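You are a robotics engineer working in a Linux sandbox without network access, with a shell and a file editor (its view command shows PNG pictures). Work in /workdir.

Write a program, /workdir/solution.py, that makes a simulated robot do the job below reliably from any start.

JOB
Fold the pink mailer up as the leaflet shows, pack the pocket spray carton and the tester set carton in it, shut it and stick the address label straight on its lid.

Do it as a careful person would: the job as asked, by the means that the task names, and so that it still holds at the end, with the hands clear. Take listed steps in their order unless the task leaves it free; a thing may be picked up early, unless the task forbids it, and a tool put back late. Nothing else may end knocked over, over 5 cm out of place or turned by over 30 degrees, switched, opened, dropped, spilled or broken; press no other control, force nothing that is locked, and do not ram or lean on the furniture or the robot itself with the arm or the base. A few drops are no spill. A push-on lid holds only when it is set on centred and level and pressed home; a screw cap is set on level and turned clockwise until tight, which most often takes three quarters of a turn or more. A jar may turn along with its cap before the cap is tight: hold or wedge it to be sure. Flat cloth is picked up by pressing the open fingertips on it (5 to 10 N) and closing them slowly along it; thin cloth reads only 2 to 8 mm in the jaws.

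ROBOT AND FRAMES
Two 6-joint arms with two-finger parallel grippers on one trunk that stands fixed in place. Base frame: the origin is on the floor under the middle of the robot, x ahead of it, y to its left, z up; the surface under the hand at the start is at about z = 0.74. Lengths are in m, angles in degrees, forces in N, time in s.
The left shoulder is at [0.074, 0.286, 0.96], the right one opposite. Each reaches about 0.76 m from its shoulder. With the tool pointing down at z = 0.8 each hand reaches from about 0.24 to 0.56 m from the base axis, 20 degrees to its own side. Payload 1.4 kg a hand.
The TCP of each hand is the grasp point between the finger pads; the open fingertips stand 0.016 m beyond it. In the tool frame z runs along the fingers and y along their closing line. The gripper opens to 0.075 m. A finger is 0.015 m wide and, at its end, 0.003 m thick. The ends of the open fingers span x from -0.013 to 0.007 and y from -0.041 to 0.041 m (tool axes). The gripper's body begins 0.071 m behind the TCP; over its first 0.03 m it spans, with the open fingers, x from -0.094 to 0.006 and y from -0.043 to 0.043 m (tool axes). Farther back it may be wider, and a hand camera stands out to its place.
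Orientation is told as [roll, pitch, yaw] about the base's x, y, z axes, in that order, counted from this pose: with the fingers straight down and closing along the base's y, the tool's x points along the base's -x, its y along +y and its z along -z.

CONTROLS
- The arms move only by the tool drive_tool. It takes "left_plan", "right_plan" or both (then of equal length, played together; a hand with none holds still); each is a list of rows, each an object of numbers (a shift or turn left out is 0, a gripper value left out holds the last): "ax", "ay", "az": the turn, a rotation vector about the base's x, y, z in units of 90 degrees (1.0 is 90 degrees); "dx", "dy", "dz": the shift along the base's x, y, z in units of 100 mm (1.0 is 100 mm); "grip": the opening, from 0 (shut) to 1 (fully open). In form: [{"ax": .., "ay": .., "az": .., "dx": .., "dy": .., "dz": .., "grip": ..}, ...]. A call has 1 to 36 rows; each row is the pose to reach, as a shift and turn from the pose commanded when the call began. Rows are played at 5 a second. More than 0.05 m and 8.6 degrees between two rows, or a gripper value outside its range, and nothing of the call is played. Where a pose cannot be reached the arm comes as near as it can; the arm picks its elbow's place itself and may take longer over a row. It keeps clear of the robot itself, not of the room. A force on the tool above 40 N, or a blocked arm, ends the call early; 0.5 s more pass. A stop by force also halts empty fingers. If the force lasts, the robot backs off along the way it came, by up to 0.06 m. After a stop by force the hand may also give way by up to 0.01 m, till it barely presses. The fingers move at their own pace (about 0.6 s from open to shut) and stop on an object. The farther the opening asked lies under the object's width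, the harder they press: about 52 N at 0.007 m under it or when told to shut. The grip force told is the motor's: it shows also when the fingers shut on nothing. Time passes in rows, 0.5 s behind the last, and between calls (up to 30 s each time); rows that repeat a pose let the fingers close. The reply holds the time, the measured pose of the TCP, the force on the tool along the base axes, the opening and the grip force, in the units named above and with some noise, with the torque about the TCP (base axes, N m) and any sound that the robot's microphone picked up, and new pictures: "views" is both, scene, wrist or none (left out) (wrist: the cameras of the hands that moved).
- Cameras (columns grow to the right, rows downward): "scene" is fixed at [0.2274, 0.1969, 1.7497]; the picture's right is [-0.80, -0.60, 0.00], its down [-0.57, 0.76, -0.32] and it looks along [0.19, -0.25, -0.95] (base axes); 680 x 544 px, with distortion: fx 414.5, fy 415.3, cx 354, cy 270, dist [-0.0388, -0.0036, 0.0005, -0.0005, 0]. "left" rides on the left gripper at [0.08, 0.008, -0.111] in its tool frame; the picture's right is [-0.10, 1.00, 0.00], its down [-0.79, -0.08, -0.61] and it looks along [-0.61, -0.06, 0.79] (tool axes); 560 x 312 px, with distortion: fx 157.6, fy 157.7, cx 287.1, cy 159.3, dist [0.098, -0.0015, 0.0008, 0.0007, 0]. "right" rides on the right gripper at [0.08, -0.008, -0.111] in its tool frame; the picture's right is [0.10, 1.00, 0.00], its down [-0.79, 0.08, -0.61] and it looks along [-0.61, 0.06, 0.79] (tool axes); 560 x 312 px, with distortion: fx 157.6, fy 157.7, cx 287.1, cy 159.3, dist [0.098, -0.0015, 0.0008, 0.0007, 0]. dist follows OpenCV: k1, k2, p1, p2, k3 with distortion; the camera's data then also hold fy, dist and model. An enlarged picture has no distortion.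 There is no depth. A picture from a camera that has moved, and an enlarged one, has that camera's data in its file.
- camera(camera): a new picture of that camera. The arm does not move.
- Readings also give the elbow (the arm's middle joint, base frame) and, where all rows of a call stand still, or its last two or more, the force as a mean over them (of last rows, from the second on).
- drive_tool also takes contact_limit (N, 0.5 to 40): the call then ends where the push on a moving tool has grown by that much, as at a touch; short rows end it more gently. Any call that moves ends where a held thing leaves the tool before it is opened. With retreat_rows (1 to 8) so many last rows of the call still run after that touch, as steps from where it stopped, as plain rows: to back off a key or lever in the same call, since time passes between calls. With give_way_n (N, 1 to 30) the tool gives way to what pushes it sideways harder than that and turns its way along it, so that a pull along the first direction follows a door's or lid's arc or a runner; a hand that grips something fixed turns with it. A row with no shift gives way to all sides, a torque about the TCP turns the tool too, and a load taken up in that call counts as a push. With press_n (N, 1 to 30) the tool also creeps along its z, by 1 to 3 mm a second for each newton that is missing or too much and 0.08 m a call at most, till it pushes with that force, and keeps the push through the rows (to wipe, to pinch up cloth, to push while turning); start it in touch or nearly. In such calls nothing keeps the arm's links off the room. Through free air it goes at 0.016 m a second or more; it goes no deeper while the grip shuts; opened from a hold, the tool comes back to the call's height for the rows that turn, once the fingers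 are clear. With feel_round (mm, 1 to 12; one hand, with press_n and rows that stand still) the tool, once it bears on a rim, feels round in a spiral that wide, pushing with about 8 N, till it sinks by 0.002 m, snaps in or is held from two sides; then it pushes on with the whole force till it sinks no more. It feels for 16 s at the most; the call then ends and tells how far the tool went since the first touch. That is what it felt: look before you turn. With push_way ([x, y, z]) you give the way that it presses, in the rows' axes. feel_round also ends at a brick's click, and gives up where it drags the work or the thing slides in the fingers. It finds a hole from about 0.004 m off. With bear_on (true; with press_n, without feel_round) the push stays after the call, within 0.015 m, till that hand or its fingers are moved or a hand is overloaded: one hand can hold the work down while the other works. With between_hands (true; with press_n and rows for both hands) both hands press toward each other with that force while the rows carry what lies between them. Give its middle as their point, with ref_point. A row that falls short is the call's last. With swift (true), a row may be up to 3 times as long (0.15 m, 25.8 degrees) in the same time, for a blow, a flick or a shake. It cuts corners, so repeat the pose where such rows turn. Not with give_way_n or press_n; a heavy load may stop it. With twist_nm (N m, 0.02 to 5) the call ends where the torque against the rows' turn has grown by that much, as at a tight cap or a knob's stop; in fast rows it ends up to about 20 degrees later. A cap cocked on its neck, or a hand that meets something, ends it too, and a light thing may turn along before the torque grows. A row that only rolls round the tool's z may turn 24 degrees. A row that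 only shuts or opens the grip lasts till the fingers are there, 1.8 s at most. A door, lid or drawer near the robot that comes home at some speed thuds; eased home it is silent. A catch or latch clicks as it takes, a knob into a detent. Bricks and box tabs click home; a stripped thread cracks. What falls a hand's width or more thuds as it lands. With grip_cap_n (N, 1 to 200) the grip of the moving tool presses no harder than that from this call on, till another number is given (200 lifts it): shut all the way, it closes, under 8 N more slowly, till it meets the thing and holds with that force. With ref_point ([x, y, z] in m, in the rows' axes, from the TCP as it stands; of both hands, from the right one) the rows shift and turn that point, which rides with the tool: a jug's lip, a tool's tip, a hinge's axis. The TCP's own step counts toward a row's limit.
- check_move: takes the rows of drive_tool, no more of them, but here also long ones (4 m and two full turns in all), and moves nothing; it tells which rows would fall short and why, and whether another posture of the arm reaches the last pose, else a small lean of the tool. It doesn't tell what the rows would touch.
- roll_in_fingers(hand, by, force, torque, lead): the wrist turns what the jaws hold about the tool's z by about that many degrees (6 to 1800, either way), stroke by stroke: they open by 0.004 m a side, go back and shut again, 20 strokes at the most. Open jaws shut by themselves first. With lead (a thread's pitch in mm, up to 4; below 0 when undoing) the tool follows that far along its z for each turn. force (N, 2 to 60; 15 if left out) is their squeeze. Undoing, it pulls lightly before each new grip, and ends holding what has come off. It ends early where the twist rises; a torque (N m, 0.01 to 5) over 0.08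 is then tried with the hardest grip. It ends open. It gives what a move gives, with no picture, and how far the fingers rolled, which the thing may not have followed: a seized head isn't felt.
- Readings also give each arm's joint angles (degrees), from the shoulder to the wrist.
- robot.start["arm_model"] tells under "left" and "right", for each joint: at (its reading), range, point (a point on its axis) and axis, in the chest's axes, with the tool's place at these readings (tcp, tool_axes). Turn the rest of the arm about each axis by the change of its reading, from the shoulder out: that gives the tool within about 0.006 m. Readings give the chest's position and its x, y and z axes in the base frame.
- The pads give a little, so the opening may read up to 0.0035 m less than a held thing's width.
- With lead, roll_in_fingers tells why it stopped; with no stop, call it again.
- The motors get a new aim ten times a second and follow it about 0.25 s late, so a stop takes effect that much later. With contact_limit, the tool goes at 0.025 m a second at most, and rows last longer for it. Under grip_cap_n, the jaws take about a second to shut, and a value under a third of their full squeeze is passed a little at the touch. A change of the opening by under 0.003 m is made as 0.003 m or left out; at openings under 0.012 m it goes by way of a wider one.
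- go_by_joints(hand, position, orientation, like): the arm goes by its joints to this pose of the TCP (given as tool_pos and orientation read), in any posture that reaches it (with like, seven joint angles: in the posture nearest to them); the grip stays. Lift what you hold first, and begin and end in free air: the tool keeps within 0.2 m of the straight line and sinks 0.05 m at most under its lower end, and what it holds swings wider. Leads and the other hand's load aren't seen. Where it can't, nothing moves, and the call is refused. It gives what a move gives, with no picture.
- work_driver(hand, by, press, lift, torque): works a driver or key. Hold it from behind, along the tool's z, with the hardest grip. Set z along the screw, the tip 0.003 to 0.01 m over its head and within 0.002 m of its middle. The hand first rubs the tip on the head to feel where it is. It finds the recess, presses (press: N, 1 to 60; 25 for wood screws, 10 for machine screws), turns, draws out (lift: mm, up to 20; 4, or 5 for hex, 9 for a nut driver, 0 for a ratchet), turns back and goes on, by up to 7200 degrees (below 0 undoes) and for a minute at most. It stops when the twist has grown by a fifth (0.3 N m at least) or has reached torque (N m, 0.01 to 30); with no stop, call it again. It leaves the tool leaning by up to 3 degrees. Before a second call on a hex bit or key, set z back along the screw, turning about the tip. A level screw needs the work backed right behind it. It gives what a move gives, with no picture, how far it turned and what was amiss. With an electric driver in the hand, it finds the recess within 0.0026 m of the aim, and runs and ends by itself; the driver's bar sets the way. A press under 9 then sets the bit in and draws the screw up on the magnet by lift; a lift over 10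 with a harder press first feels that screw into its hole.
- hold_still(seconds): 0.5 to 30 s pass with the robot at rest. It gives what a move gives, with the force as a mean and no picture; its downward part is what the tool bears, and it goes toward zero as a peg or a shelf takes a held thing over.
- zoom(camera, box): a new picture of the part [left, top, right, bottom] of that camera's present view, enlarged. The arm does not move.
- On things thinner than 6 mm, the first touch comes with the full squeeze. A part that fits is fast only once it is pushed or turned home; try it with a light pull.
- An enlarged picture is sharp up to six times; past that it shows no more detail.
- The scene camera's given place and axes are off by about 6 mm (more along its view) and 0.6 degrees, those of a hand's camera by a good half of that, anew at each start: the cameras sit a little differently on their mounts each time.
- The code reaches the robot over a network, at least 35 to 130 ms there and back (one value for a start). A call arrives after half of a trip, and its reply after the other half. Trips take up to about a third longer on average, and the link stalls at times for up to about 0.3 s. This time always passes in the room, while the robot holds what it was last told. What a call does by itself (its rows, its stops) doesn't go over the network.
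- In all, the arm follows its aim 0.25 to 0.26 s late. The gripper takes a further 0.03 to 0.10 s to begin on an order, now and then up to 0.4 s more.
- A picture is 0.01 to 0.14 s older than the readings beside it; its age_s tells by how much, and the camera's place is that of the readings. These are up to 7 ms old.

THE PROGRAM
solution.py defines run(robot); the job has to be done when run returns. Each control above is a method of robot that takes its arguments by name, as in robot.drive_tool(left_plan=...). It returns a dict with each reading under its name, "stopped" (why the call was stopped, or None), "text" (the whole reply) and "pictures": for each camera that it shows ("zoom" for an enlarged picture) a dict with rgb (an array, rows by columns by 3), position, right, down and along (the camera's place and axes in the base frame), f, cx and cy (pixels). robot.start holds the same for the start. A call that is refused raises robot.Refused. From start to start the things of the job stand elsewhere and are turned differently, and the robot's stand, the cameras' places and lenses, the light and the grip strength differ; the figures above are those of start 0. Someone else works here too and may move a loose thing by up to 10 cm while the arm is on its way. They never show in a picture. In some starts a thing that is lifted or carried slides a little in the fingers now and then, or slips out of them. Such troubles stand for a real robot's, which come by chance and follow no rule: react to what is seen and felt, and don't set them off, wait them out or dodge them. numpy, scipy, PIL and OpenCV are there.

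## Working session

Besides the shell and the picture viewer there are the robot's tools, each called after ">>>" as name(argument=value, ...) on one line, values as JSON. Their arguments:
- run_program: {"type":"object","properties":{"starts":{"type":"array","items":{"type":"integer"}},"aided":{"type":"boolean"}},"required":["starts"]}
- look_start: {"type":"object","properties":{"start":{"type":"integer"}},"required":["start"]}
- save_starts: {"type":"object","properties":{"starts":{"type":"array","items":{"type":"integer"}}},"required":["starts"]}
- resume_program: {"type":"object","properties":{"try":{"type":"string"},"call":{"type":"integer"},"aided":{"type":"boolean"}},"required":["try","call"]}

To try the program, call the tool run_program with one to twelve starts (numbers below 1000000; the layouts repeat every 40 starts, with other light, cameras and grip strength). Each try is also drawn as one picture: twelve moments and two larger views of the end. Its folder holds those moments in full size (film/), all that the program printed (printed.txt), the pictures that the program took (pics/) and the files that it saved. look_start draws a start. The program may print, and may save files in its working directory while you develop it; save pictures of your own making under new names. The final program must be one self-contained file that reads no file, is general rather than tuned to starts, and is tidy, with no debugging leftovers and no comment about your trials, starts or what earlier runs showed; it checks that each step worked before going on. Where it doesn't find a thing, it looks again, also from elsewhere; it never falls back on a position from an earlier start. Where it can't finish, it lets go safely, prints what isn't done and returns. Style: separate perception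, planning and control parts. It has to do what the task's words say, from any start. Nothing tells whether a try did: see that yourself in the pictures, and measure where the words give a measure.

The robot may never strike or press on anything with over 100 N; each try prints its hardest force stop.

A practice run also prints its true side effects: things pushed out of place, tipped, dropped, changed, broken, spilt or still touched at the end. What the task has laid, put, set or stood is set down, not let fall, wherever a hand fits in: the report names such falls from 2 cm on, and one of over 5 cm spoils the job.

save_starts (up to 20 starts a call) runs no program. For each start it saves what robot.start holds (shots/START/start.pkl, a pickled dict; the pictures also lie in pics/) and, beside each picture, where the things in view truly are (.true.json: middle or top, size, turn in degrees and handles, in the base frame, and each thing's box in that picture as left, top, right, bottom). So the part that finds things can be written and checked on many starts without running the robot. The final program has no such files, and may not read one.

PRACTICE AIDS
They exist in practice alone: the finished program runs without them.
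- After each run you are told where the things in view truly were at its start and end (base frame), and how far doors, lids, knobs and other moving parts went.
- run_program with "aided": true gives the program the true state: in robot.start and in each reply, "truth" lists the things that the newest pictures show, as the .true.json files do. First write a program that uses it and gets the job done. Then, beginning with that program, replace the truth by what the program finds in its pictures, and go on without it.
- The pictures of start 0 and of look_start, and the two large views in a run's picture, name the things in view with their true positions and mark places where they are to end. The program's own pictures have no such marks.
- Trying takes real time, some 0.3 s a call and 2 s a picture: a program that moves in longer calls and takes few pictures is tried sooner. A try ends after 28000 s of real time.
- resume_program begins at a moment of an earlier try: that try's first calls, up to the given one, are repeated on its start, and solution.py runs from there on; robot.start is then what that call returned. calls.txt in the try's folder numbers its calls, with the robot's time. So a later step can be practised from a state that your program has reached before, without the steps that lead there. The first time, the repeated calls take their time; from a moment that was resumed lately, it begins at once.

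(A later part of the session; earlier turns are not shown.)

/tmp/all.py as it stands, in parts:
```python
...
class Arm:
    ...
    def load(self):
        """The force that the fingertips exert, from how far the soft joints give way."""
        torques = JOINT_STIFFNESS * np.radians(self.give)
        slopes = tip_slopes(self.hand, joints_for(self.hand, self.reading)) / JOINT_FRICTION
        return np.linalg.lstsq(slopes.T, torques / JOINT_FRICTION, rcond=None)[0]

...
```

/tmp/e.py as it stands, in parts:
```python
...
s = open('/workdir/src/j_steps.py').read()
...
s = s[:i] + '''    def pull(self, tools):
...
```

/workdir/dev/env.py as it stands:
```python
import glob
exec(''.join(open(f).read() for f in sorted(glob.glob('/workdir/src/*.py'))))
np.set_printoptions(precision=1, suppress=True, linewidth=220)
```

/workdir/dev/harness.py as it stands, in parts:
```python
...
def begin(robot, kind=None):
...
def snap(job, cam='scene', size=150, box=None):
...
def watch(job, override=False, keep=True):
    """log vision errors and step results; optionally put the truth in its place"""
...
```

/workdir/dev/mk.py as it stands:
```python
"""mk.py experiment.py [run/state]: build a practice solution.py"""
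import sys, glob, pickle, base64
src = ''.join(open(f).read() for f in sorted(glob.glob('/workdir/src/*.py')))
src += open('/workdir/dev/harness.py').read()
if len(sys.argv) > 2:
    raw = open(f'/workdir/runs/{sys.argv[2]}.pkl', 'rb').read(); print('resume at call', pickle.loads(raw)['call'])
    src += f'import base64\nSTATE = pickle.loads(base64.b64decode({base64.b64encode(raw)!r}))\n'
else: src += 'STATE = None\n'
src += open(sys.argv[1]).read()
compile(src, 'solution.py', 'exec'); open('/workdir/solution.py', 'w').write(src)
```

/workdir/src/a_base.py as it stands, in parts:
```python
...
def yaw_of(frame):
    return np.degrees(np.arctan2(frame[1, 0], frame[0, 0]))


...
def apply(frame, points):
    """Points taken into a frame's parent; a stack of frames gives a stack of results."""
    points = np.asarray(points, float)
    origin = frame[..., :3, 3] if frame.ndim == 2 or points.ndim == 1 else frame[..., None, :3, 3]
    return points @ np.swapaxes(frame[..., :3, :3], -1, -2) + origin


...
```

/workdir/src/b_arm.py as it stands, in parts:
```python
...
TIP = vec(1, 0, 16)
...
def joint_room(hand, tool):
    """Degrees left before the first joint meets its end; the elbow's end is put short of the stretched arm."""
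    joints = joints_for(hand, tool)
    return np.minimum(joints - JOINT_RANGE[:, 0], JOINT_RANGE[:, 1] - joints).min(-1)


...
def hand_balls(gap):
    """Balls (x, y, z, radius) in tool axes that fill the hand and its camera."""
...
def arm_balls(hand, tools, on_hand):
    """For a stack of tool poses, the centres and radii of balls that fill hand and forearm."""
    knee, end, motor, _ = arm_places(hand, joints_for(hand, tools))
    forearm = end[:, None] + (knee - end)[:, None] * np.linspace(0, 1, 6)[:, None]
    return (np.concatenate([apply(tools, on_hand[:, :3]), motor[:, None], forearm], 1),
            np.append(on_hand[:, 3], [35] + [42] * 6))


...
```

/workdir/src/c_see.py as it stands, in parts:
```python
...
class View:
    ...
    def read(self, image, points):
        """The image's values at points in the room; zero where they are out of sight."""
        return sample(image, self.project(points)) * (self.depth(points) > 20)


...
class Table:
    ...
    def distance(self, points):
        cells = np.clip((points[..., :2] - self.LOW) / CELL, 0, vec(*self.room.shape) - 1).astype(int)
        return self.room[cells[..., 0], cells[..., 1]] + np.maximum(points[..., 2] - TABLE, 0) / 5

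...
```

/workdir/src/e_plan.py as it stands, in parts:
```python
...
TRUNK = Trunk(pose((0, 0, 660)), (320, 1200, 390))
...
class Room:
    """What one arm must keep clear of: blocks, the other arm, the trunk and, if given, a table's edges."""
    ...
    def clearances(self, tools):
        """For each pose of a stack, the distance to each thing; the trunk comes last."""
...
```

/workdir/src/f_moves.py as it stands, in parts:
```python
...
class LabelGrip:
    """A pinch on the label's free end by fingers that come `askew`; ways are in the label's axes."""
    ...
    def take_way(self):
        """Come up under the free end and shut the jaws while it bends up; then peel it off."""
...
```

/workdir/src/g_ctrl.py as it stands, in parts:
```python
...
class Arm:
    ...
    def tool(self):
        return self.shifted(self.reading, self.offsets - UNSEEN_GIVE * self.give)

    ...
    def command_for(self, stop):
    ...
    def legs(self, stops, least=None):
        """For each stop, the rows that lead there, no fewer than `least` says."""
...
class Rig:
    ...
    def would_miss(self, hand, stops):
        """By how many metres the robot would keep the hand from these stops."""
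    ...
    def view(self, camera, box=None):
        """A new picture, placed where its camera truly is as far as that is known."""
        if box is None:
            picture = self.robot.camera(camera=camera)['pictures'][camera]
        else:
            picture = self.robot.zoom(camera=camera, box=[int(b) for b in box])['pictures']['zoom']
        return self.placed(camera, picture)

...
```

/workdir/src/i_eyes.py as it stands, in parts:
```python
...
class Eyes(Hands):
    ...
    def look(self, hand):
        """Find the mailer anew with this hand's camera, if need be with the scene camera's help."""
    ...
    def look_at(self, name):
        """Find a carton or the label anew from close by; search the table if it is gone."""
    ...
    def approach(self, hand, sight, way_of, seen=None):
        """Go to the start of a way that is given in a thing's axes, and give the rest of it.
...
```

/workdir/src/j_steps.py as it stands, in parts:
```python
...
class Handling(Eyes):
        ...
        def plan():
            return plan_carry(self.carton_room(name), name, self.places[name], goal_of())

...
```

```bash
cd /workdir && sed -n 20,36p src/e_plan.py; grep -n "^def hand_balls" -B8 -A22 src/b_arm.py | cut -d- -f2-; grep -n "^def arm_balls" -A14 src/b_arm.py | cut -d- -f2-; cat > /tmp/q.py <<'EOF'
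exec(open('/workdir/dev/env.py').read())
import pickle
for r in ('203_start124/s22','186_start84/s22','185_start84/s22'):
    try: d = pickle.load(open(f'/workdir/runs/{r}.pkl','rb'))
    except Exception as e: print(r, 'none'); continue
    g = LabelGrip(*d['grip']); lab = d['job']['places']['label']
    tools = lab @ np.array([s.tool for s in g.take_way()])
    print(r, d['call'], d['grip'], lab[:3,3], yaw_of(lab), 'offs', d['arms']['right']['offsets'])
    print(Room('right', hand_balls(40), []).clearances(tools)[:,0], joint_room('right', tools)); print(apply(tools[1], TIP), tools[1][:3,2])
EOF
python /tmp/q.py; ls -d runs/*start84 runs/*start44 runs/*start4
```

```text
    def distance(self, points):
        beyond = abs(apply(inverse(self.frame), points)) - self.size / 2
        return np.linalg.norm(np.maximum(beyond, 0), axis=-1) + np.minimum(beyond.max(-1), 0)


class Trunk(Block):
    """The robot's stand and shoulders, with the gap that it keeps from them."""

    def distance(self, points):
        shoulder = np.linalg.norm(abs(points) - (41, 300, 964), axis=-1) - 78
        return np.minimum(super().distance(points), shoulder)


TABLE_TOP = Block(pose((500, 0, TABLE - 200)), (3000, 3000, 400))
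TRUNK = Trunk(pose((0, 0, 660)), (320, 1200, 390))


        slopes = (errors[:6] - errors[6]).T / 0.01
        pushed_out = within_range(found + np.sign(joints - found) * 0.1) == found
        step = np.linalg.solve(slopes.T @ slopes + np.diag(0.01 + 1e6 * pushed_out * (found != joints)),
                               -slopes.T @ errors[6])
        found = within_range(found + np.clip(step, -10, 10))
    return found


105:def hand_balls(gap):
    """Balls (x, y, z, radius) in tool axes that fill the hand and its camera."""
    finger = [(1, 12, 5.5), (-3, 0, 8), (-4, -15, 11), (-22, -16, 10), (-8, -36, 14),
              (-36, -36, 14), (-9, -55, 16), (-42, -55, 16), (-78, -55, 15)]
    wide = max(43, gap / 2 + 28) - 15
    return np.array(
        [(x, s * (gap / 2 + radius * (0.4 - z / 110)), z, radius)
         for x, z, radius in finger for s in (1, -1)]
        + [(x, y, -73, 16) for x in (-80, -56, -32, -8) for y in (-wide, 0, wide)]
        + [(-44, 0, -105, 31), (-44, 0, -132, 31), (*WRIST, 46),
           (25, 0, -100, 12), (55, 0, -112, 12), (85, 0, -118, 24)])


def arm_balls(hand, tools, on_hand):
    """For a stack of tool poses, the centres and radii of balls that fill hand and forearm."""
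    knee, end, motor, _ = arm_places(hand, joints_for(hand, tools))
    forearm = end[:, None] + (knee - end)[:, None] * np.linspace(0, 1, 6)[:, None]
    return (np.concatenate([apply(tools, on_hand[:, :3]), motor[:, None], forearm], 1),
            np.append(on_hand[:, 3], [35] + [42] * 6))


def whole_arm_balls(hand, tool, on_hand):
    """The same for one pose, with the upper arm."""
118:def arm_balls(hand, tools, on_hand):
    """For a stack of tool poses, the centres and radii of balls that fill hand and forearm."""
    knee, end, motor, _ = arm_places(hand, joints_for(hand, tools))
    forearm = end[:, None] + (knee - end)[:, None] * np.linspace(0, 1, 6)[:, None]
    return (np.concatenate([apply(tools, on_hand[:, :3]), motor[:, None], forearm], 1),
            np.append(on_hand[:, 3], [35] + [42] * 6))


def whole_arm_balls(hand, tool, on_hand):
    """The same for one pose, with the upper arm."""
    centres, radii = arm_balls(hand, tool[None], on_hand)
    upper_arm = np.linspace(SHOULDER * (1, SIDE[hand], 1), centres[0, -1], 6)
    return np.vstack([centres[0], upper_arm]), np.append(radii, [45] * 6)


203_start124/s22 502 (65, -45, 1) [ 229.7 -316.1  815. ] -66.62217869817181 offs [-1.6 -0.4  0.8 -1.4  0.4  0. ]
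[27.1 17.2 33.7 15.2 13.  12.6 18.6 35.2 58.9] [19.9 29.2 30.  28.2 27.5 27.  24.1 19.2 11.9]
[ 215.8 -322.1  815. ] [-0.   0.8 -0.6]
186_start84/s22 540 (65, -45, 1) [ 231.  -318.9  815. ] -66.85758229845108 offs [-1.4  0.1  0.5 -1.4  0.6 -0.2]
[28.1 18.2 34.8 16.2 14.  13.6 19.6 36.2 60. ] [19.5 28.8 29.6 27.8 27.1 26.6 23.8 18.8 11.6]
[ 217.1 -324.9  815. ] [-0.   0.8 -0.6]
185_start84/s22 none
runs/063_start4
runs/086_start4
runs/092_start4
runs/108_start4
runs/109_start4
runs/110_start4
runs/111_start4
runs/115_start4
runs/119_start4
runs/120_start4
runs/121_start4
runs/122_start4
runs/183_start84
runs/186_start84ls: cannot access 'runs/*start44': No such file or directory
```

View /workdir/runs/203_start124/snaps.png

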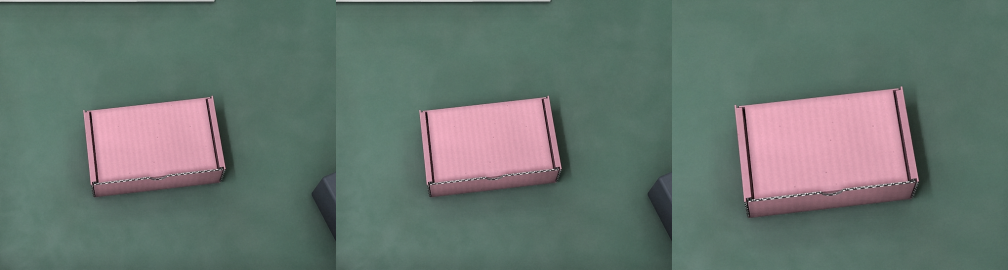

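```bash
cd /workdir && cat > dev/x4.py <<'EOF'
def run(robot):
    job = begin(robot); watch(job); OPT['verbose'] = True
    job.look('right')
    way = job.approach('right', lambda: job.look_at('label'), job.label_grip.take_way)
    arm = job.rig['right']
    def clear(tool, gap):
        c, r = arm_balls('right', tool[None], hand_balls(gap)); d = TRUNK.distance(c)[0] - r; k = d.argmin()
        return f'{d[k]:.0f} ball{k} at {c[0, k].round()} r{r[k]:.0f}'
    print('here', clear(arm.tool, arm.gap), 'cmd', clear(arm.command, arm.gap), 'reading', clear(arm.reading, arm.gap))
    for s in way[:6]: print('stop', s.gap, clear(s.tool, s.gap), '| cmd', clear(arm.command_for(s), s.gap), job.rig.would_miss('right', [s]))
    print(job.rig.robot.check_move(right_plan=arm.plan(sum(arm.legs(way[:3]), [])))['text'][:900])
    snap(job, 'right'); v = job.rig.view('scene'); cv2.imwrite('scene.png', v.rgb[..., ::-1])
EOF
python dev/mk.py dev/x4.py 203_start124/s22
```

```text
resume at call 502
```

>>> resume_program(try="203_start124", call=502, aided=true)

```text
start 124: the program ran to its end; ended at 1024 s after 28 calls; force stops 0; side effects: none; picture: runs/204_start124/film.png
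truly, at the start (base frame, m): pink mailer middle [0.289, 0.006, 0.741], turned -83.0 degrees; pocket spray carton middle [0.242, 0.289, 0.749], turned -132.0 degrees; pink mailer inside top [0.293, 0.006, 0.742], turned -83.0 degrees; tester set carton middle [0.52, 0.275, 0.748], turned 1.0 degrees; address label middle [0.23, -0.312, 0.815], turned -67.0 degrees; pink mailer left inner wall middle [0.266, 0.184, 0.741], turned to 0.0 degrees (shut 90.0, open 0.0); pink mailer left wall top middle [0.27, 0.153, 0.741], turned to -0.0 degrees (shut 90.0, open 0.0); pink mailer left back ear middle [0.354, 0.121, 0.741], turned to 0.0 degrees (shut 90.0, open 0.0); pink mailer left outer wall middle [0.274, 0.121, 0.741], turned to -0.0 degrees (shut 90.0, open 0.0); pink mailer left lid wing middle [0.436, 0.124, 0.741], turned to 0.0 degrees (shut 90.0, open 0.0); pink mailer right front ear middle [0.224, -0.11, 0.741], turned to -0.0 degrees (shut 90.0, open 0.0); pink mailer right outer wall middle [0.303, -0.11, 0.741], turned to -0.0 degrees (shut 90.0, open 0.0); pink mailer left front ear middle [0.197, 0.102, 0.741], turned to -0.0 degrees (shut 90.0, open 0.0); pink mailer right wall top middle [0.307, -0.142, 0.741], turned to -0.0 degrees (shut 90.0, open 0.0); pink mailer front wall middle [0.209, -0.004, 0.741], turned to 0.0 degrees (shut 90.0, open 0.0); pink mailer right inner wall middle [0.311, -0.173, 0.741], turned to -0.0 degrees (shut 90.0, open 0.0)
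truly, at the end (base frame, m): pink mailer middle [0.356, -0.001, 0.741], turned -83.0 degrees; pocket spray carton middle [0.369, 0.002, 0.751], turned 98.0 degrees; pink mailer inside top [0.36, -0.001, 0.742], turned -83.0 degrees; tester set carton middle [0.363, 0.001, 0.769], turned -82.0 degrees; address label middle [0.23, -0.312, 0.815], turned -67.0 degrees; label feeder middle [0.27, -0.295, 0.777], turned -67.0 degrees; pink mailer right front ear middle [0.338, -0.089, 0.769], turned to 89.4 degrees (shut 90.0, open 0.0); pink mailer right wall top middle [0.366, -0.085, 0.8], turned to 94.1 degrees (shut 90.0, open 0.0); pink mailer right outer wall middle [0.367, -0.088, 0.771], turned to 89.6 degrees (shut 90.0, open 0.0); pink mailer right inner wall middle [0.366, -0.082, 0.771], turned to 85.2 degrees (shut 90.0, open 0.0); pink mailer right lid wing middle [0.366, -0.076, 0.776], turned to 96.7 degrees (shut 90.0, open 0.0); pink mailer right back ear middle [0.395, -0.081, 0.769], turned to 89.5 degrees (shut 90.0, open 0.0); pink mailer front wall middle [0.305, -0.008, 0.77], turned to 89.3 degrees (shut 90.0, open 0.0); pink mailer tuck flap middle [0.307, -0.008, 0.769], turned to 88.1 degrees (shut 90.0, open 0.0); pink mailer lid middle [0.356, -0.001, 0.798], turned to 91.5 degrees (shut 90.0, open 0.0); pink mailer back wall middle [0.406, 0.005, 0.771], turned to 91.0 degrees (shut 90.0, open 0.0)
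truly, parts that move: pink mailer left inner wall turns from 90 (shut) to 0 (open) degrees: 0 at the start, 0 to 109 on the way, 95.6 at the end; pink mailer left wall top turns from 90 (shut) to 0 (open) degrees: -0 at the start, -0 to 99.9 on the way, 83.6 at the end; pink mailer left back ear turns from 90 (shut) to 0 (open) degrees: 0 at the start, -7.7 to 142.5 on the way, 89.5 at the end; pink mailer left outer wall turns from 90 (shut) to 0 (open) degrees: -0 at the start, -0 to 90.4 on the way, 89.6 at the end; pink mailer left lid wing turns from 90 (shut) to 0 (open) degrees: 0 at the start, 0 to 172 on the way, 102.1 at the end; pink mailer right front ear turns from 90 (shut) to 0 (open) degrees: -0 at the start, -18.3 to 142.9 on the way, 89.4 at the end; pink mailer right outer wall turns from 90 (shut) to 0 (open) degrees: -0 at the start, -0.2 to 90.4 on the way, 89.6 at the end; pink mailer left front ear turns from 90 (shut) to 0 (open) degrees: -0 at the start, -18.3 to 142.5 on the way, 89.4 at the end
here 9 ball9 at [ 179. -386.  868.] r14 cmd 13 ball5 at [ 182. -363.  863.] r11 reading 12 ball5 at [ 182. -364.  862.] r11
stop 75.0 -2 ball13 at [ 174. -394.  833.] r16 | cmd 1 ball13 at [ 177. -392.  836.] r16 0.023
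stop 75.0 15 ball13 at [ 191. -387.  833.] r16 | cmd 17 ball13 at [ 193. -384.  836.] r16 0
stop 26 16 ball27 at [ 191. -400.  860.] r16 | cmd 19 ball13 at [ 195. -384.  850.] r16 0.019
stop 12 14 ball27 at [ 189. -401.  862.] r16 | cmd 18 ball27 at [ 193. -398.  865.] r16 0.018
stop 0 14 ball27 at [ 189. -401.  865.] r16 | cmd 19 ball27 at [ 192. -399.  868.] r16 0.017
stop 0.0 26 ball27 at [ 193. -399.  880.] r16 | cmd 30 ball27 at [ 197. -396.  883.] r16 0
right hand would fall short: row 5, 6, 7, 8, 9, 15 (row 5: the arm would meet the robot's body; short by 0.006 m and 0.0 degrees; no clear posture reaches the last pose from here; it does with the tool turned by [-8.0, 8.0, 10.0] degrees about the base axes)
```

```bash
cd /workdir && cat > /tmp/q.py <<'EOF'
exec(open('/workdir/dev/env.py').read())
import pickle
d = pickle.load(open('/workdir/runs/203_start124/s22.pkl','rb')); lab = d['job']['places']['label']
for flip in (-1, 1):
  for askew in (-75,-60,-45,-30,-15,0,15,30,45,60):
    o = []
    for slope in (45,55,65,75,85):
        way = LabelGrip(slope, askew, flip).take_way()
        tools = lab @ np.array([s.tool for s in way])
        c = [Room('right', hand_balls(s.gap), []).clearances(t[None]).min() for s, t in zip(way, tools)]
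        o.append(f'{min(c[:2]):4.0f}/{min(c[2:]):3.0f} j{joint_room("right", tools).min():3.0f}')
    print(flip, askew, ' | '.join(o))
EOF
python /tmp/q.py; grep -ho "label feeder middle[^;]*" -r runs/*/printed.txt 2>/dev/null | head -2; python - <<'EOF'
import glob, json
o=[]
for f in sorted(glob.glob('/workdir/shots/*/pics/*scene*.true.json')+glob.glob('/workdir/shots/*/*scene*.true.json')):
    t=json.load(open(f)); t=t['things'] if isinstance(t,dict) else t
    for x in t:
        if x['name']=='address label': o.append((round(x['centre'][0]*1000),round(x['centre'][1]*1000),round(x['yaw'])))
print(sorted(o))
EOF
```

```text
-1 -75  -27/-15 j-22 |  -13/ -5 j-33 |   -4/  5 j-44 |    3/ 14 j-55 |   10/ 23 j-60
-1 -60  -36/-27 j-28 |  -21/-13 j-40 |  -12/  1 j-53 |   -3/ 13 j-62 |    8/ 22 j-51
-1 -45  -30/-29 j-35 |  -24/-14 j-50 |  -17/ -3 j-61 |   -5/  7 j-53 |    5/ 18 j-41
-1 -30  -32/-26 j-45 |  -25/-14 j-61 |  -18/ -8 j-54 |   -5/  1 j-40 |    1/ 14 j-29
-1 -15  -35/-29 j-61 |  -27/-21 j-58 |  -20/-13 j-35 |  -11/ -5 j-22 |   -3/  7 j-12
-1 0  -74/-74 j-54 |  -65/-61 j-28 |  -35/-38 j -5 |  -16/-11 j  4 |   -6/ -2 j  9
-1 15  -99/-96 j-39 |  -73/-69 j-10 |  -42/-46 j -3 |  -27/-22 j  4 |  -18/-11 j 11
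-1 30  -65/-58 j -9 |  -52/-52 j -5 |  -51/-44 j -0 |  -47/-36 j  6 |  -38/-34 j 11
-1 45  -74/-63 j  6 |  -66/-60 j  7 |  -53/-58 j  9 |  -54/-54 j 13 |  -55/-51 j 16
-1 60  -86/-71 j 19 |  -71/-64 j 20 |  -51/-57 j 22 |  -46/-51 j 23 |  -52/-52 j 25
1 -75   19/ 24 j-11 |   21/ 37 j-10 |   19/ 35 j -9 |   17/ 33 j -9 |   15/ 30 j -8
1 -60   12/ 28 j -0 |   12/ 28 j  1 |   13/ 29 j  2 |   14/ 30 j  1 |   15/ 29 j  0
1 -45   -5/ 11 j 11 |   -2/ 14 j 12 |    3/ 19 j 12 |    6/ 22 j 11 |   10/ 25 j  8
1 -30  -23/ -8 j 23 |  -17/ -0 j 23 |   -8/  7 j 22 |   -2/ 14 j 19 |    7/ 22 j 16
1 -15  -49/-37 j 21 |  -29/-25 j 22 |  -18/ -9 j 24 |   -4/  8 j 27 |    2/ 19 j 23
1 0  -58/-38 j  7 |  -36/-26 j  9 |  -14/-10 j 13 |   -9/  4 j 18 |   -1/ 14 j 23
1 15  -36/-42 j -5 |  -31/-31 j -2 |  -20/-13 j  3 |  -15/  0 j  9 |   -4/  9 j 16
1 30  -79/-88 j-37 |  -70/-87 j-17 |  -43/-41 j -1 |  -18/-14 j  5 |   -9/  3 j 12
1 45  -97/-84 j-48 |  -70/-66 j -7 |  -40/-45 j -1 |  -30/-23 j  5 |  -29/-20 j 12
1 60  -58/-43 j-56 |  -44/-37 j-61 |  -38/-33 j-42 |  -30/-36 j-28 |  -32/-39 j-17
[(230, -312, -67), (275, -260, -78), (298, -241, -87), (320, -312, -104), (333, -275, -90), (356, -237, -92), (380, -255, -87), (382, -293, -103), (395, -377, -66), (412, -329, -128), (431, -392, -121), (433, -366, -95), (433, -325, -90), (448, -277, -82), (449, -347, -73), (454, -326, -105), (459, -388, -117), (468, -279, -56), (490, -405, -56), (527, -339, -74)]
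```

```bash
cd /workdir; wc -l src/*.py; cat src/f_places.py
```

```text
   194 src/a_base.py
   147 src/b_arm.py
   523 src/c_see.py
   124 src/e_plan.py
   436 src/f_moves.py
   254 src/f_places.py
   253 src/g_ctrl.py
   108 src/h_job.py
   207 src/i_eyes.py
   472 src/j_steps.py
    14 src/k_run.py
  2732 total


# ============================================================== planning: places on the table

FRONT_EARS_SPRUNG = {'front ear+': -15, 'front ear-': -15}
WALLS_UP = {'front': 88, 'back': 82, **FRONT_EARS_SPRUNG}
BASE_CORNERS = PANELS['base'].outline
BEST_SPOT = vec(400, -10)
HANDY_SPOT = vec(380, 280)


def side_folded(hand):
    side = [name + MARK[hand] for name in ('front ear', 'back ear', 'outer', 'top', 'inner')]
    return dict.fromkeys(['front', 'back', *side], 90)


TRAY = {**side_folded('right'), **side_folded('left')}
SHUT = {**TRAY, 'lid': 90, 'tuck': 90, 'wing+': 90, 'wing-': 90}


def thinned(balls, cell=16):
    return balls[np.unique(np.round(balls / cell), axis=0, return_index=True)[1]]


def shortfall(have, want, unit_of_cost):
    return (np.maximum(want - have, 0) / unit_of_cost) ** 2


def crowding(clearance):
    return shortfall(clearance, 22, 5) + shortfall(clearance, 11, 2)


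def candidate_places(facing):
    return np.array([flat_pose(x, y, facing + yaw) for yaw in (0, -8, 8, -16, 16)
                     for x in range(315, 511, 15) for y in range(-180, 181, 15)])


class Stage:
    """The room that the mailer in one state and the hands' ways on it take up, in its axes."""

    def __init__(self, facing, folds, ways, carried=BASE_CORNERS):
        self.facing, self.carried, self.tools = facing, carried, {}
        card = MAILER.points('edge', np.eye(4), folds)
        self.card, self.hands = thinned(np.c_[card, np.zeros(len(card))]), np.zeros((0, 4))
        for hand, way in ways.items():
            self.tools[hand] = np.array([stop.tool for stop in way])
            for stop in way:
                balls = np.vstack([GUARD_BALL, hand_balls(stop.gap)])
                self.hands = np.vstack([self.hands, np.c_[apply(stop.tool, balls[:, :3]), balls[:, 3]]])
        self.hands = thinned(self.hands)
        low = self.hands[(self.hands[:, 3] < GUARD_BALL[3]) & (self.hands[:, 2] - self.hands[:, 3] < 90)]
        self.balls = np.vstack([self.card, low])

    @staticmethod
    def clearance(block, bases, balls):
        return (block.distance(apply(bases, balls[:, :3])) - balls[:, 3]).min(-1, initial=500)

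    def costs(self, bases, table, places):
        """How ill each of a stack of poses suits the stage, by cause."""
        costs = {'edge': shortfall(table.inset(apply(bases, self.carried)).min(-1), 12, 4),
                 'back': crowding(self.clearance(table, bases, self.card)),
                 'trunk': shortfall(self.clearance(TRUNK, bases, self.hands), 22, 3)
                 + shortfall(self.clearance(TRUNK, bases, self.card), -15, 12)}
        for hand, tools in self.tools.items():
            costs[hand] = shortfall(joint_room(hand, bases[:, None] @ tools).min(-1), 12, 2.5)
        for name, place in places.items():
            near = crowding(self.clearance(thing_block(name, place), bases, self.balls))
            costs[name] = np.minimum(near, 14) if name in CARTONS else near
        return costs

    def rating(self, bases, table, places):
        """All costs together, with that of lying far from the middle or turned aside."""
        askew = wrap(np.degrees(np.arctan2(bases[:, 1, 0], bases[:, 0, 0])) - self.facing)
        return (sum(self.costs(bases, table, places).values()) + (askew / 8) ** 2
                + (np.linalg.norm(bases[:, :2, 3] - BEST_SPOT, axis=1) / 70) ** 2)

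    def best_place(self, table, places):
        bases = candidate_places(self.facing)
        return bases[self.rating(bases, table, places).argmin()]

    def swept(self, bases):
        """The balls in the room that are low enough to meet a carton."""
        low = self.balls[self.balls[:, 2] - self.balls[:, 3] < 28]
        return thinned(np.c_[apply(bases, low[:, :3]).reshape(-1, 3), np.tile(low[:, 3], len(bases))], 10)


def side_stage(hand):
    """One hand folds the ears and the double wall on its side while the other holds the mailer."""
    holder, (scoop, lifts) = OTHER[hand], scoop_way(hand)
    holds = holding_way(holder, 'front', WALLS_UP) + holding_way(holder, 'lid', WALLS_UP) * (hand == 'right')
    return Stage(LID_AWAY, {**WALLS_UP, **(side_folded('right') if hand == 'left' else {})}, {
        holder: holds + [holds[-1].moved(UP * lifts[0])],
        hand: ear_way(hand, 'front') + ear_way(hand, 'back') + scoop + roll_way(hand) + click_way(hand)})


def wall_stage():
    holding = [stop.moved((sway, 0, 0)) for stop in hold_down_way('left') for sway in (0, -14)]
    left = sum(prise_way(), []) + back_wall_way() + holding
    return Stage(LID_LEFT, {}, {'left': left, 'right': sum(front_wall_way(), hold_down_way('right'))},
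                 np.vstack([BASE_CORNERS * (0.8, 1, 1), (0, TUCK_END + 5, 0)]))


def lid_stage(hand, grip=None):
    """Both hands fold the wings, `hand` shuts the lid and the right one lays the label."""
    ways = {each: holding_way(each, 'tuck', TRAY) + wing_way(each) for each in HANDS}
    lid = LidWays(hand, {'tuck': 48})
    ways[hand] += tuck_way(hand) + lid.bend() + lid.swing() + lid.home()
    ways[OTHER[hand]] += anchor_way(OTHER[hand]) + side_anchor_way(OTHER[hand])
    if grip:
        ways['right'] += [stop.placed(LABEL_SPOT) for stop in grip.lay_way()]
    return Stage(LID_AWAY, TRAY, ways)


def plan_label(table, label, bases):
    """The grip that best takes the label and lays it on the mailer at one of these poses.

    Gives the grips with their costs at each pose."""
    options = []
    for flip in (-1, 1):
        for askew in range(-60, 61, 15):
            def taking(slope):
                grip = LabelGrip(slope, askew, flip)
                tools = label @ np.array([stop.tool for stop in grip.take_way()])
                trunk = Room('right', hand_balls(40), []).clearances(tools).min()
                return (shortfall(joint_room('right', tools).min(), 10, 2.5) + shortfall(trunk, 15, 4)
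                        + ((slope - 58) / 8) ** 2 + (askew / 25) ** 2), slope

            cost, slope = min(map(taking, range(40, 76, 5)))
            options.append((cost, LabelGrip(slope, askew, flip)))
    rated = []
    for cost, grip in sorted(options, key=lambda option: option[0])[:8]:
        stage = Stage(LID_AWAY, SHUT, {'right': [stop.placed(LABEL_SPOT) for stop in grip.lay_way()]})
        rated.append((grip, cost + sum(stage.costs(bases, table, {'label': label}).values())))
    return rated


def plan_finish(table, label):
    """Which hand shuts the lid and how the label is gripped, so that one place suits both."""
    bases = candidate_places(LID_AWAY)
    shutting = {hand: lid_stage(hand).rating(bases, table, {'label': label}) + 2 * (hand == 'right')
                for hand in HANDS}
    options = [((shutting[hand] + costs).min(), hand, grip)
               for grip, costs in plan_label(table, label, bases) for hand in HANDS]
    return min(options, key=lambda option: option[0])[1:]


def plan_slide(stage, start, goal, table, places):
    """Poses on a way over the table from start to goal that keeps the stage clear of things."""
    swing = wrap(yaw_of(goal) - yaw_of(start))
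    count = int(max(abs(swing) / 8, np.linalg.norm((goal - start)[:2, 3]) / 20)) + 7
    parts = np.linspace(0, 1, count)
    yaws = yaw_of(start) + swing * np.interp(range(count), (2, count - 3), (0, 1))
    line = start[:2, 3] + parts[:, None] * (goal - start)[:2, 3]
    asides = level_grid((-135, -135), (136, 136), 15, 0).reshape(-1, 3)[:, :2]
    moves = (np.linalg.norm(asides[:, None] - asides, axis=2) / 16) ** 2
    total, came_from = np.where(asides.any(1), np.inf, 0), []
    for place, yaw in zip(line[1:], yaws[1:]):
        bases = np.repeat(flat_pose(*place, yaw)[None], len(asides), 0)
        bases[:, :2, 3] += asides
        came_from.append((total + moves).argmin(1))
        total = (total + moves).min(1) + sum(stage.costs(bases, table, places).values())
    chosen = [len(asides) // 2]
    for step in came_from[::-1]:
        chosen.insert(0, step[chosen[0]])
    way = line + asides[chosen]
    way[1:-1] = (way[:-2] + 2 * way[1:-1] + way[2:]) / 4
    return np.array([flat_pose(*place, yaw) for place, yaw in zip(way, yaws)])


def in_the_way(name, place, swept):
    return (thing_block(name, place).distance(swept[:, :3]) - swept[:, 3]).min() < 6


def plan_parking(room, name, table, places, swept):
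    """A pose for a carton clear of what will be swept, from which it can be packed later."""
    outline = np.vstack([face.edge for face in SHAPES[name].faces.values()])[::4]
    spots = np.array([flat_pose(x, y, yaw) for x in range(200, 640, 15) for y in range(-150, 450, 15)
                      for yaw in range(0, 180, 30)])
    spots = spots[table.inset(apply(spots, outline)).min(1) > 0]
    points = apply(spots, outline)
    spans, nearest = cKDTree(swept[:, :2]).query(points[..., :2], 3)
    clearance = (spans - swept[nearest, 3]).min((1, 2))
    clearance[cKDTree(swept[:, :2]).query(spots[:, :2, 3])[0] < 35] = -50
    for block in [table] + [thing_block(other, place) for other, place in places.items() if other != name]:
        clearance = np.minimum(clearance, block.distance(points).min(1) - 8)
    merit = (np.minimum(clearance, 20) + np.minimum(clearance, 50) / 5
             + np.minimum(table.inset(points).min(1), 30) / 3
             - np.linalg.norm(spots[:, :2, 3] - HANDY_SPOT, axis=1) / 40)
    box = packed_place(name, flat_pose(*BEST_SPOT, LID_AWAY))
    for spot in spots[np.argsort(-merit)[:400]]:
        if (plan_carry(room, name, places[name], spot)[0] > 0 and plan_carry(room, name, spot, box)[0] > 0):
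            return spot
    raise Failure('there is no room to put a carton aside')


def plan_nudge(room, table, top):
    """A shift that takes a carton into the open near the arm, and the tool's axes for pressing on its top."""
    def merit(shift):
        path = top + np.linspace(0.3, 1, 4)[:, None] * shift
        clearance = min(table.inset(path).min(), *(block.distance(path).min() for block in room.blocks))
        return min(clearance, 65) * 3 - np.linalg.norm((top + shift)[:2] - HANDY_SPOT)

    def ease(axes):
        tools = np.array([tip_at(top + step, axes) for step in (0, UP * 14, shift)])
        return min(12, joint_room('left', tools).min(), room.clearances(tools).min() - 5)

    shift = max((vec(*way, 0) for length in (40, 70, 100) for way in arc((0, 0), length, 0, 340, 18)), key=merit)
    return shift, max((lean('left', 0, forward, yaw) for forward in (15, 0, 30, -15, 45, 60)
                       for yaw in (0, -30, 30, -60)), key=ease)


def pressing_tools(hand, points):
    """Tool poses for pressing on points of the table; they tilt ahead to reach far ones."""
    far = np.linalg.norm((points - SHOULDER * (1, SIDE[hand], 1))[..., :2], axis=-1)
    poses = np.array([tip_at(vec(0, 0, 0), lean(hand, 22, forward)) for forward in range(31)])
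    tools = poses[np.clip((far - 400) / 6, 0, 30).astype(int)]
    tools[..., :3, 3] += points
    return tools


def plan_drag(path, table, blocks):
    """Each hand's poses as it presses on the flat blank, for as much of a path as both can follow."""
    grid = level_grid((-180, -80), (181, 241), 20, CARD + 1).reshape(-1, 3)
    ring = np.c_[arc((0, 0), 24, 0, 315, 8), np.zeros(8)]
    spots = grid[np.all([np.any([face.holds(grid + step + 0.01) for face in MAILER.faces.values()], 0)
                         for step in ring], 0)]
    points, tools, room = apply(path, spots), {}, {}
    for hand in HANDS:
        tools[hand] = pressing_tools(hand, points)
        clearances = Room(hand, hand_balls(0), blocks).clearances(tools[hand].reshape(-1, 4, 4))
        clearance = np.minimum(clearances.min(1), clearances[:, -1] - 25)
        room[hand] = np.min([joint_room(hand, tools[hand]) - 6, clearance.reshape(points.shape[:2]) / 2 - 6,
                             table.inset(points) / 2 - 8], 0)
    beside = points[:, :, None, 1] - points[:, None, :, 1]
    ease = np.minimum(np.minimum(room['left'][:, :, None], room['right'][:, None, :]), (beside - 90) / 4)
    ease = np.minimum.accumulate(ease, 0)
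    span = np.linalg.norm(spots[:, None] - spots, axis=2)
    off_centre = np.linalg.norm((spots[:, None] + spots) / 2 - (0, 41, 0), axis=2)
    steps = (ease > 0).sum(0) * (span > 150)
    score = steps + np.minimum(span, 260) / 30 - off_centre / 60 + np.clip(ease[-1], 0, 10) / 10
    pair = np.unravel_index(np.where(steps > 2, score, -99).argmax(), score.shape)
    require(steps[pair] > 2, 'the blank lies out of reach')
    return {hand: tools[hand][:steps[pair], spot] for hand, spot in zip(HANDS, pair)}


def plan_look(room, target, inward, forward=10, yaw=0):
    """A pose from which the hand's camera has a point in view, as near the given lean as there is room."""
    options = [(abs(more) / 15 + abs(ahead) / 10 + abs(distance - 115) / 25,
                lean(room.hand, inward + more, forward + ahead, yaw), distance)
               for more in (0, -15, 15, -30) for ahead in (0, -10, 12, 24) for distance in (115, 85, 150, 200)]
    tools = np.array([tip_at(target - rotation[:, 2] * distance, rotation) for _, rotation, distance in options])
    costs = (shortfall(room.clearances(tools).min(1), 22, 4) + shortfall(joint_room(room.hand, tools), 10, 2)
             + [option[0] for option in options])
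    return tools[costs.argmin()]
```

```bash
cd /workdir; grep -n "class LabelGrip" -A95 src/f_moves.py; cat src/k_run.py
```

```text
370:class LabelGrip:
371-    """A pinch on the label's free end by fingers that come `askew`; ways are in the label's axes."""
372-
373-    LAYING_SLOPE = 48
374-
375-    def __init__(self, slope, askew, flip):
376-        self.slope, self.askew, self.flip = slope, askew, flip
377-        z = vec(sind(askew), cosd(askew), 0)
378-        x = np.cross(UP, z) * flip
379-        self.axes = np.stack([x, np.cross(z, x), z], 1)
380-
381-    def at(self, v, w, slope, gap=0.0, **more):
382-        """The stop with the lower fingertip at this place and the label's end bent up by `slope`."""
383-        return touch(vec(0, v, w), turn((-slope, 0, 0)) @ self.axes, gap, -self.flip * gap / 2,
384-                     **{'speed': 30, **more})
385-
386-    def take_way(self):
387-        """Come up under the free end and shut the jaws while it bends up; then peel it off."""
388-        slope = self.slope
389-        end, wide = 14 * cosd(slope) - LABEL[1] / 2, min(32 / cosd(slope), FULL_GAP)
390-        clear = self.at(end - 15, -wide * cosd(slope) / 2, slope, wide)
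391-
392-        def closing(v, gap, **more):
393-            return self.at(end + v, 10 - gap * cosd(slope), slope, gap, **more)
394-
395-        return [clear.moved(UP * 45), clear, clear.moved((0, 18, 0)), closing(5, 26), closing(9, 12, speed=15),
396-                closing(14, 0, speed=10, rest=0.8), *(self.at(v, w, slope) for v, w in ((-15, 25), (-8, 50), (0, 85)))]
397-
398-    def label_balls(self):
399-        """Balls in tool axes that fill the label in the jaws."""
400-        spots = [(u, v, 0) for u in (-20, 0, 20) for v in (0, 20, 40, 58)]
401-        return np.c_[apply(inverse(self.at(0, 0, 0).tool), spots), [16] * len(spots)]
402-
403-    def lay_way(self):
404-        """Set the far edge down and lower the rest about it; then peel the lower finger off the glue.
405-
406-        Meanwhile the upper finger holds the label on the lid."""
407-        free = LABEL[1] - BITE
408-        end = LABEL[1] / 2 - free
409-
410-        def hinged(angle, lift=0):
411-            return self.at(LABEL[1] / 2 - free * cosd(angle), free * sind(angle) + lift, self.LAYING_SLOPE)
412-
413-        def holding(gap, force, w=0, **more):
414-            return touch(vec(0, end + 23, w), turn((-96, 0, 0)) @ self.axes, gap, self.flip * gap / 2,
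415-                         push=UP * -force, **{'speed': 15, **more})
416-
417-        return [hinged(50, 35), hinged(50, HOVER), hinged(50, 3).but(rest=0.4), *map(hinged, (40, 25, 10)),
418-                hinged(4).but(rest=0.6), self.at(end + 1, 4, self.LAYING_SLOPE, 24, speed=8, rest=0.4),
419-                self.at(end - 4, 5, 72, 26), holding(30, 0, 2),
420-                holding(30, 7, rest=0.4), holding(56, 7, speed=8, rest=0.6), holding(56, 0),
421-                holding(56, 0, 40, speed=60)]
422-
423-
424-def smooth_way():
425-    """Press the laid label down spot by spot, from its far end on."""
426-    way = []
427-    for v in (32, 16, 0, -16, -32):
428-        above, down, pressed = press_on(vec(0, v, 1), stance('right', 0, 15), 7)
429-        way += [stop.but(gap=34) for stop in (above, down, pressed.but(rest=0.6), down, above.but(speed=60))]
430-    return way
431-
432-
433-def on_lid(label):
434-    """Whether a label at this pose in the mailer's axes lies straight and wholly on the lid."""
435-    corners = apply(label, SHAPES['label'].faces['top'].outline)
436-    return abs(wrap(yaw_of(label), 180)) < 6 and (abs(corners[:, :2]) < (WING_U, HALF_V + 3)).all()


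def run(robot):
    job = Job(robot)
    to_do = {'laying out the blank': job.get_ready, 'raising the front and back walls': job.fold_walls,
             'folding the side walls': job.fold_sides, 'packing the cartons': job.pack_cartons,
             'shutting the lid': job.shut, 'sticking on the label': job.label}
    try:
        for name in list(to_do):
            to_do[name]()
            del to_do[name]
    except Exception as trouble:
        print(f'Stopped: {trouble}. Not done: {", ".join(to_do)}.')
    job.stand_clear()
```

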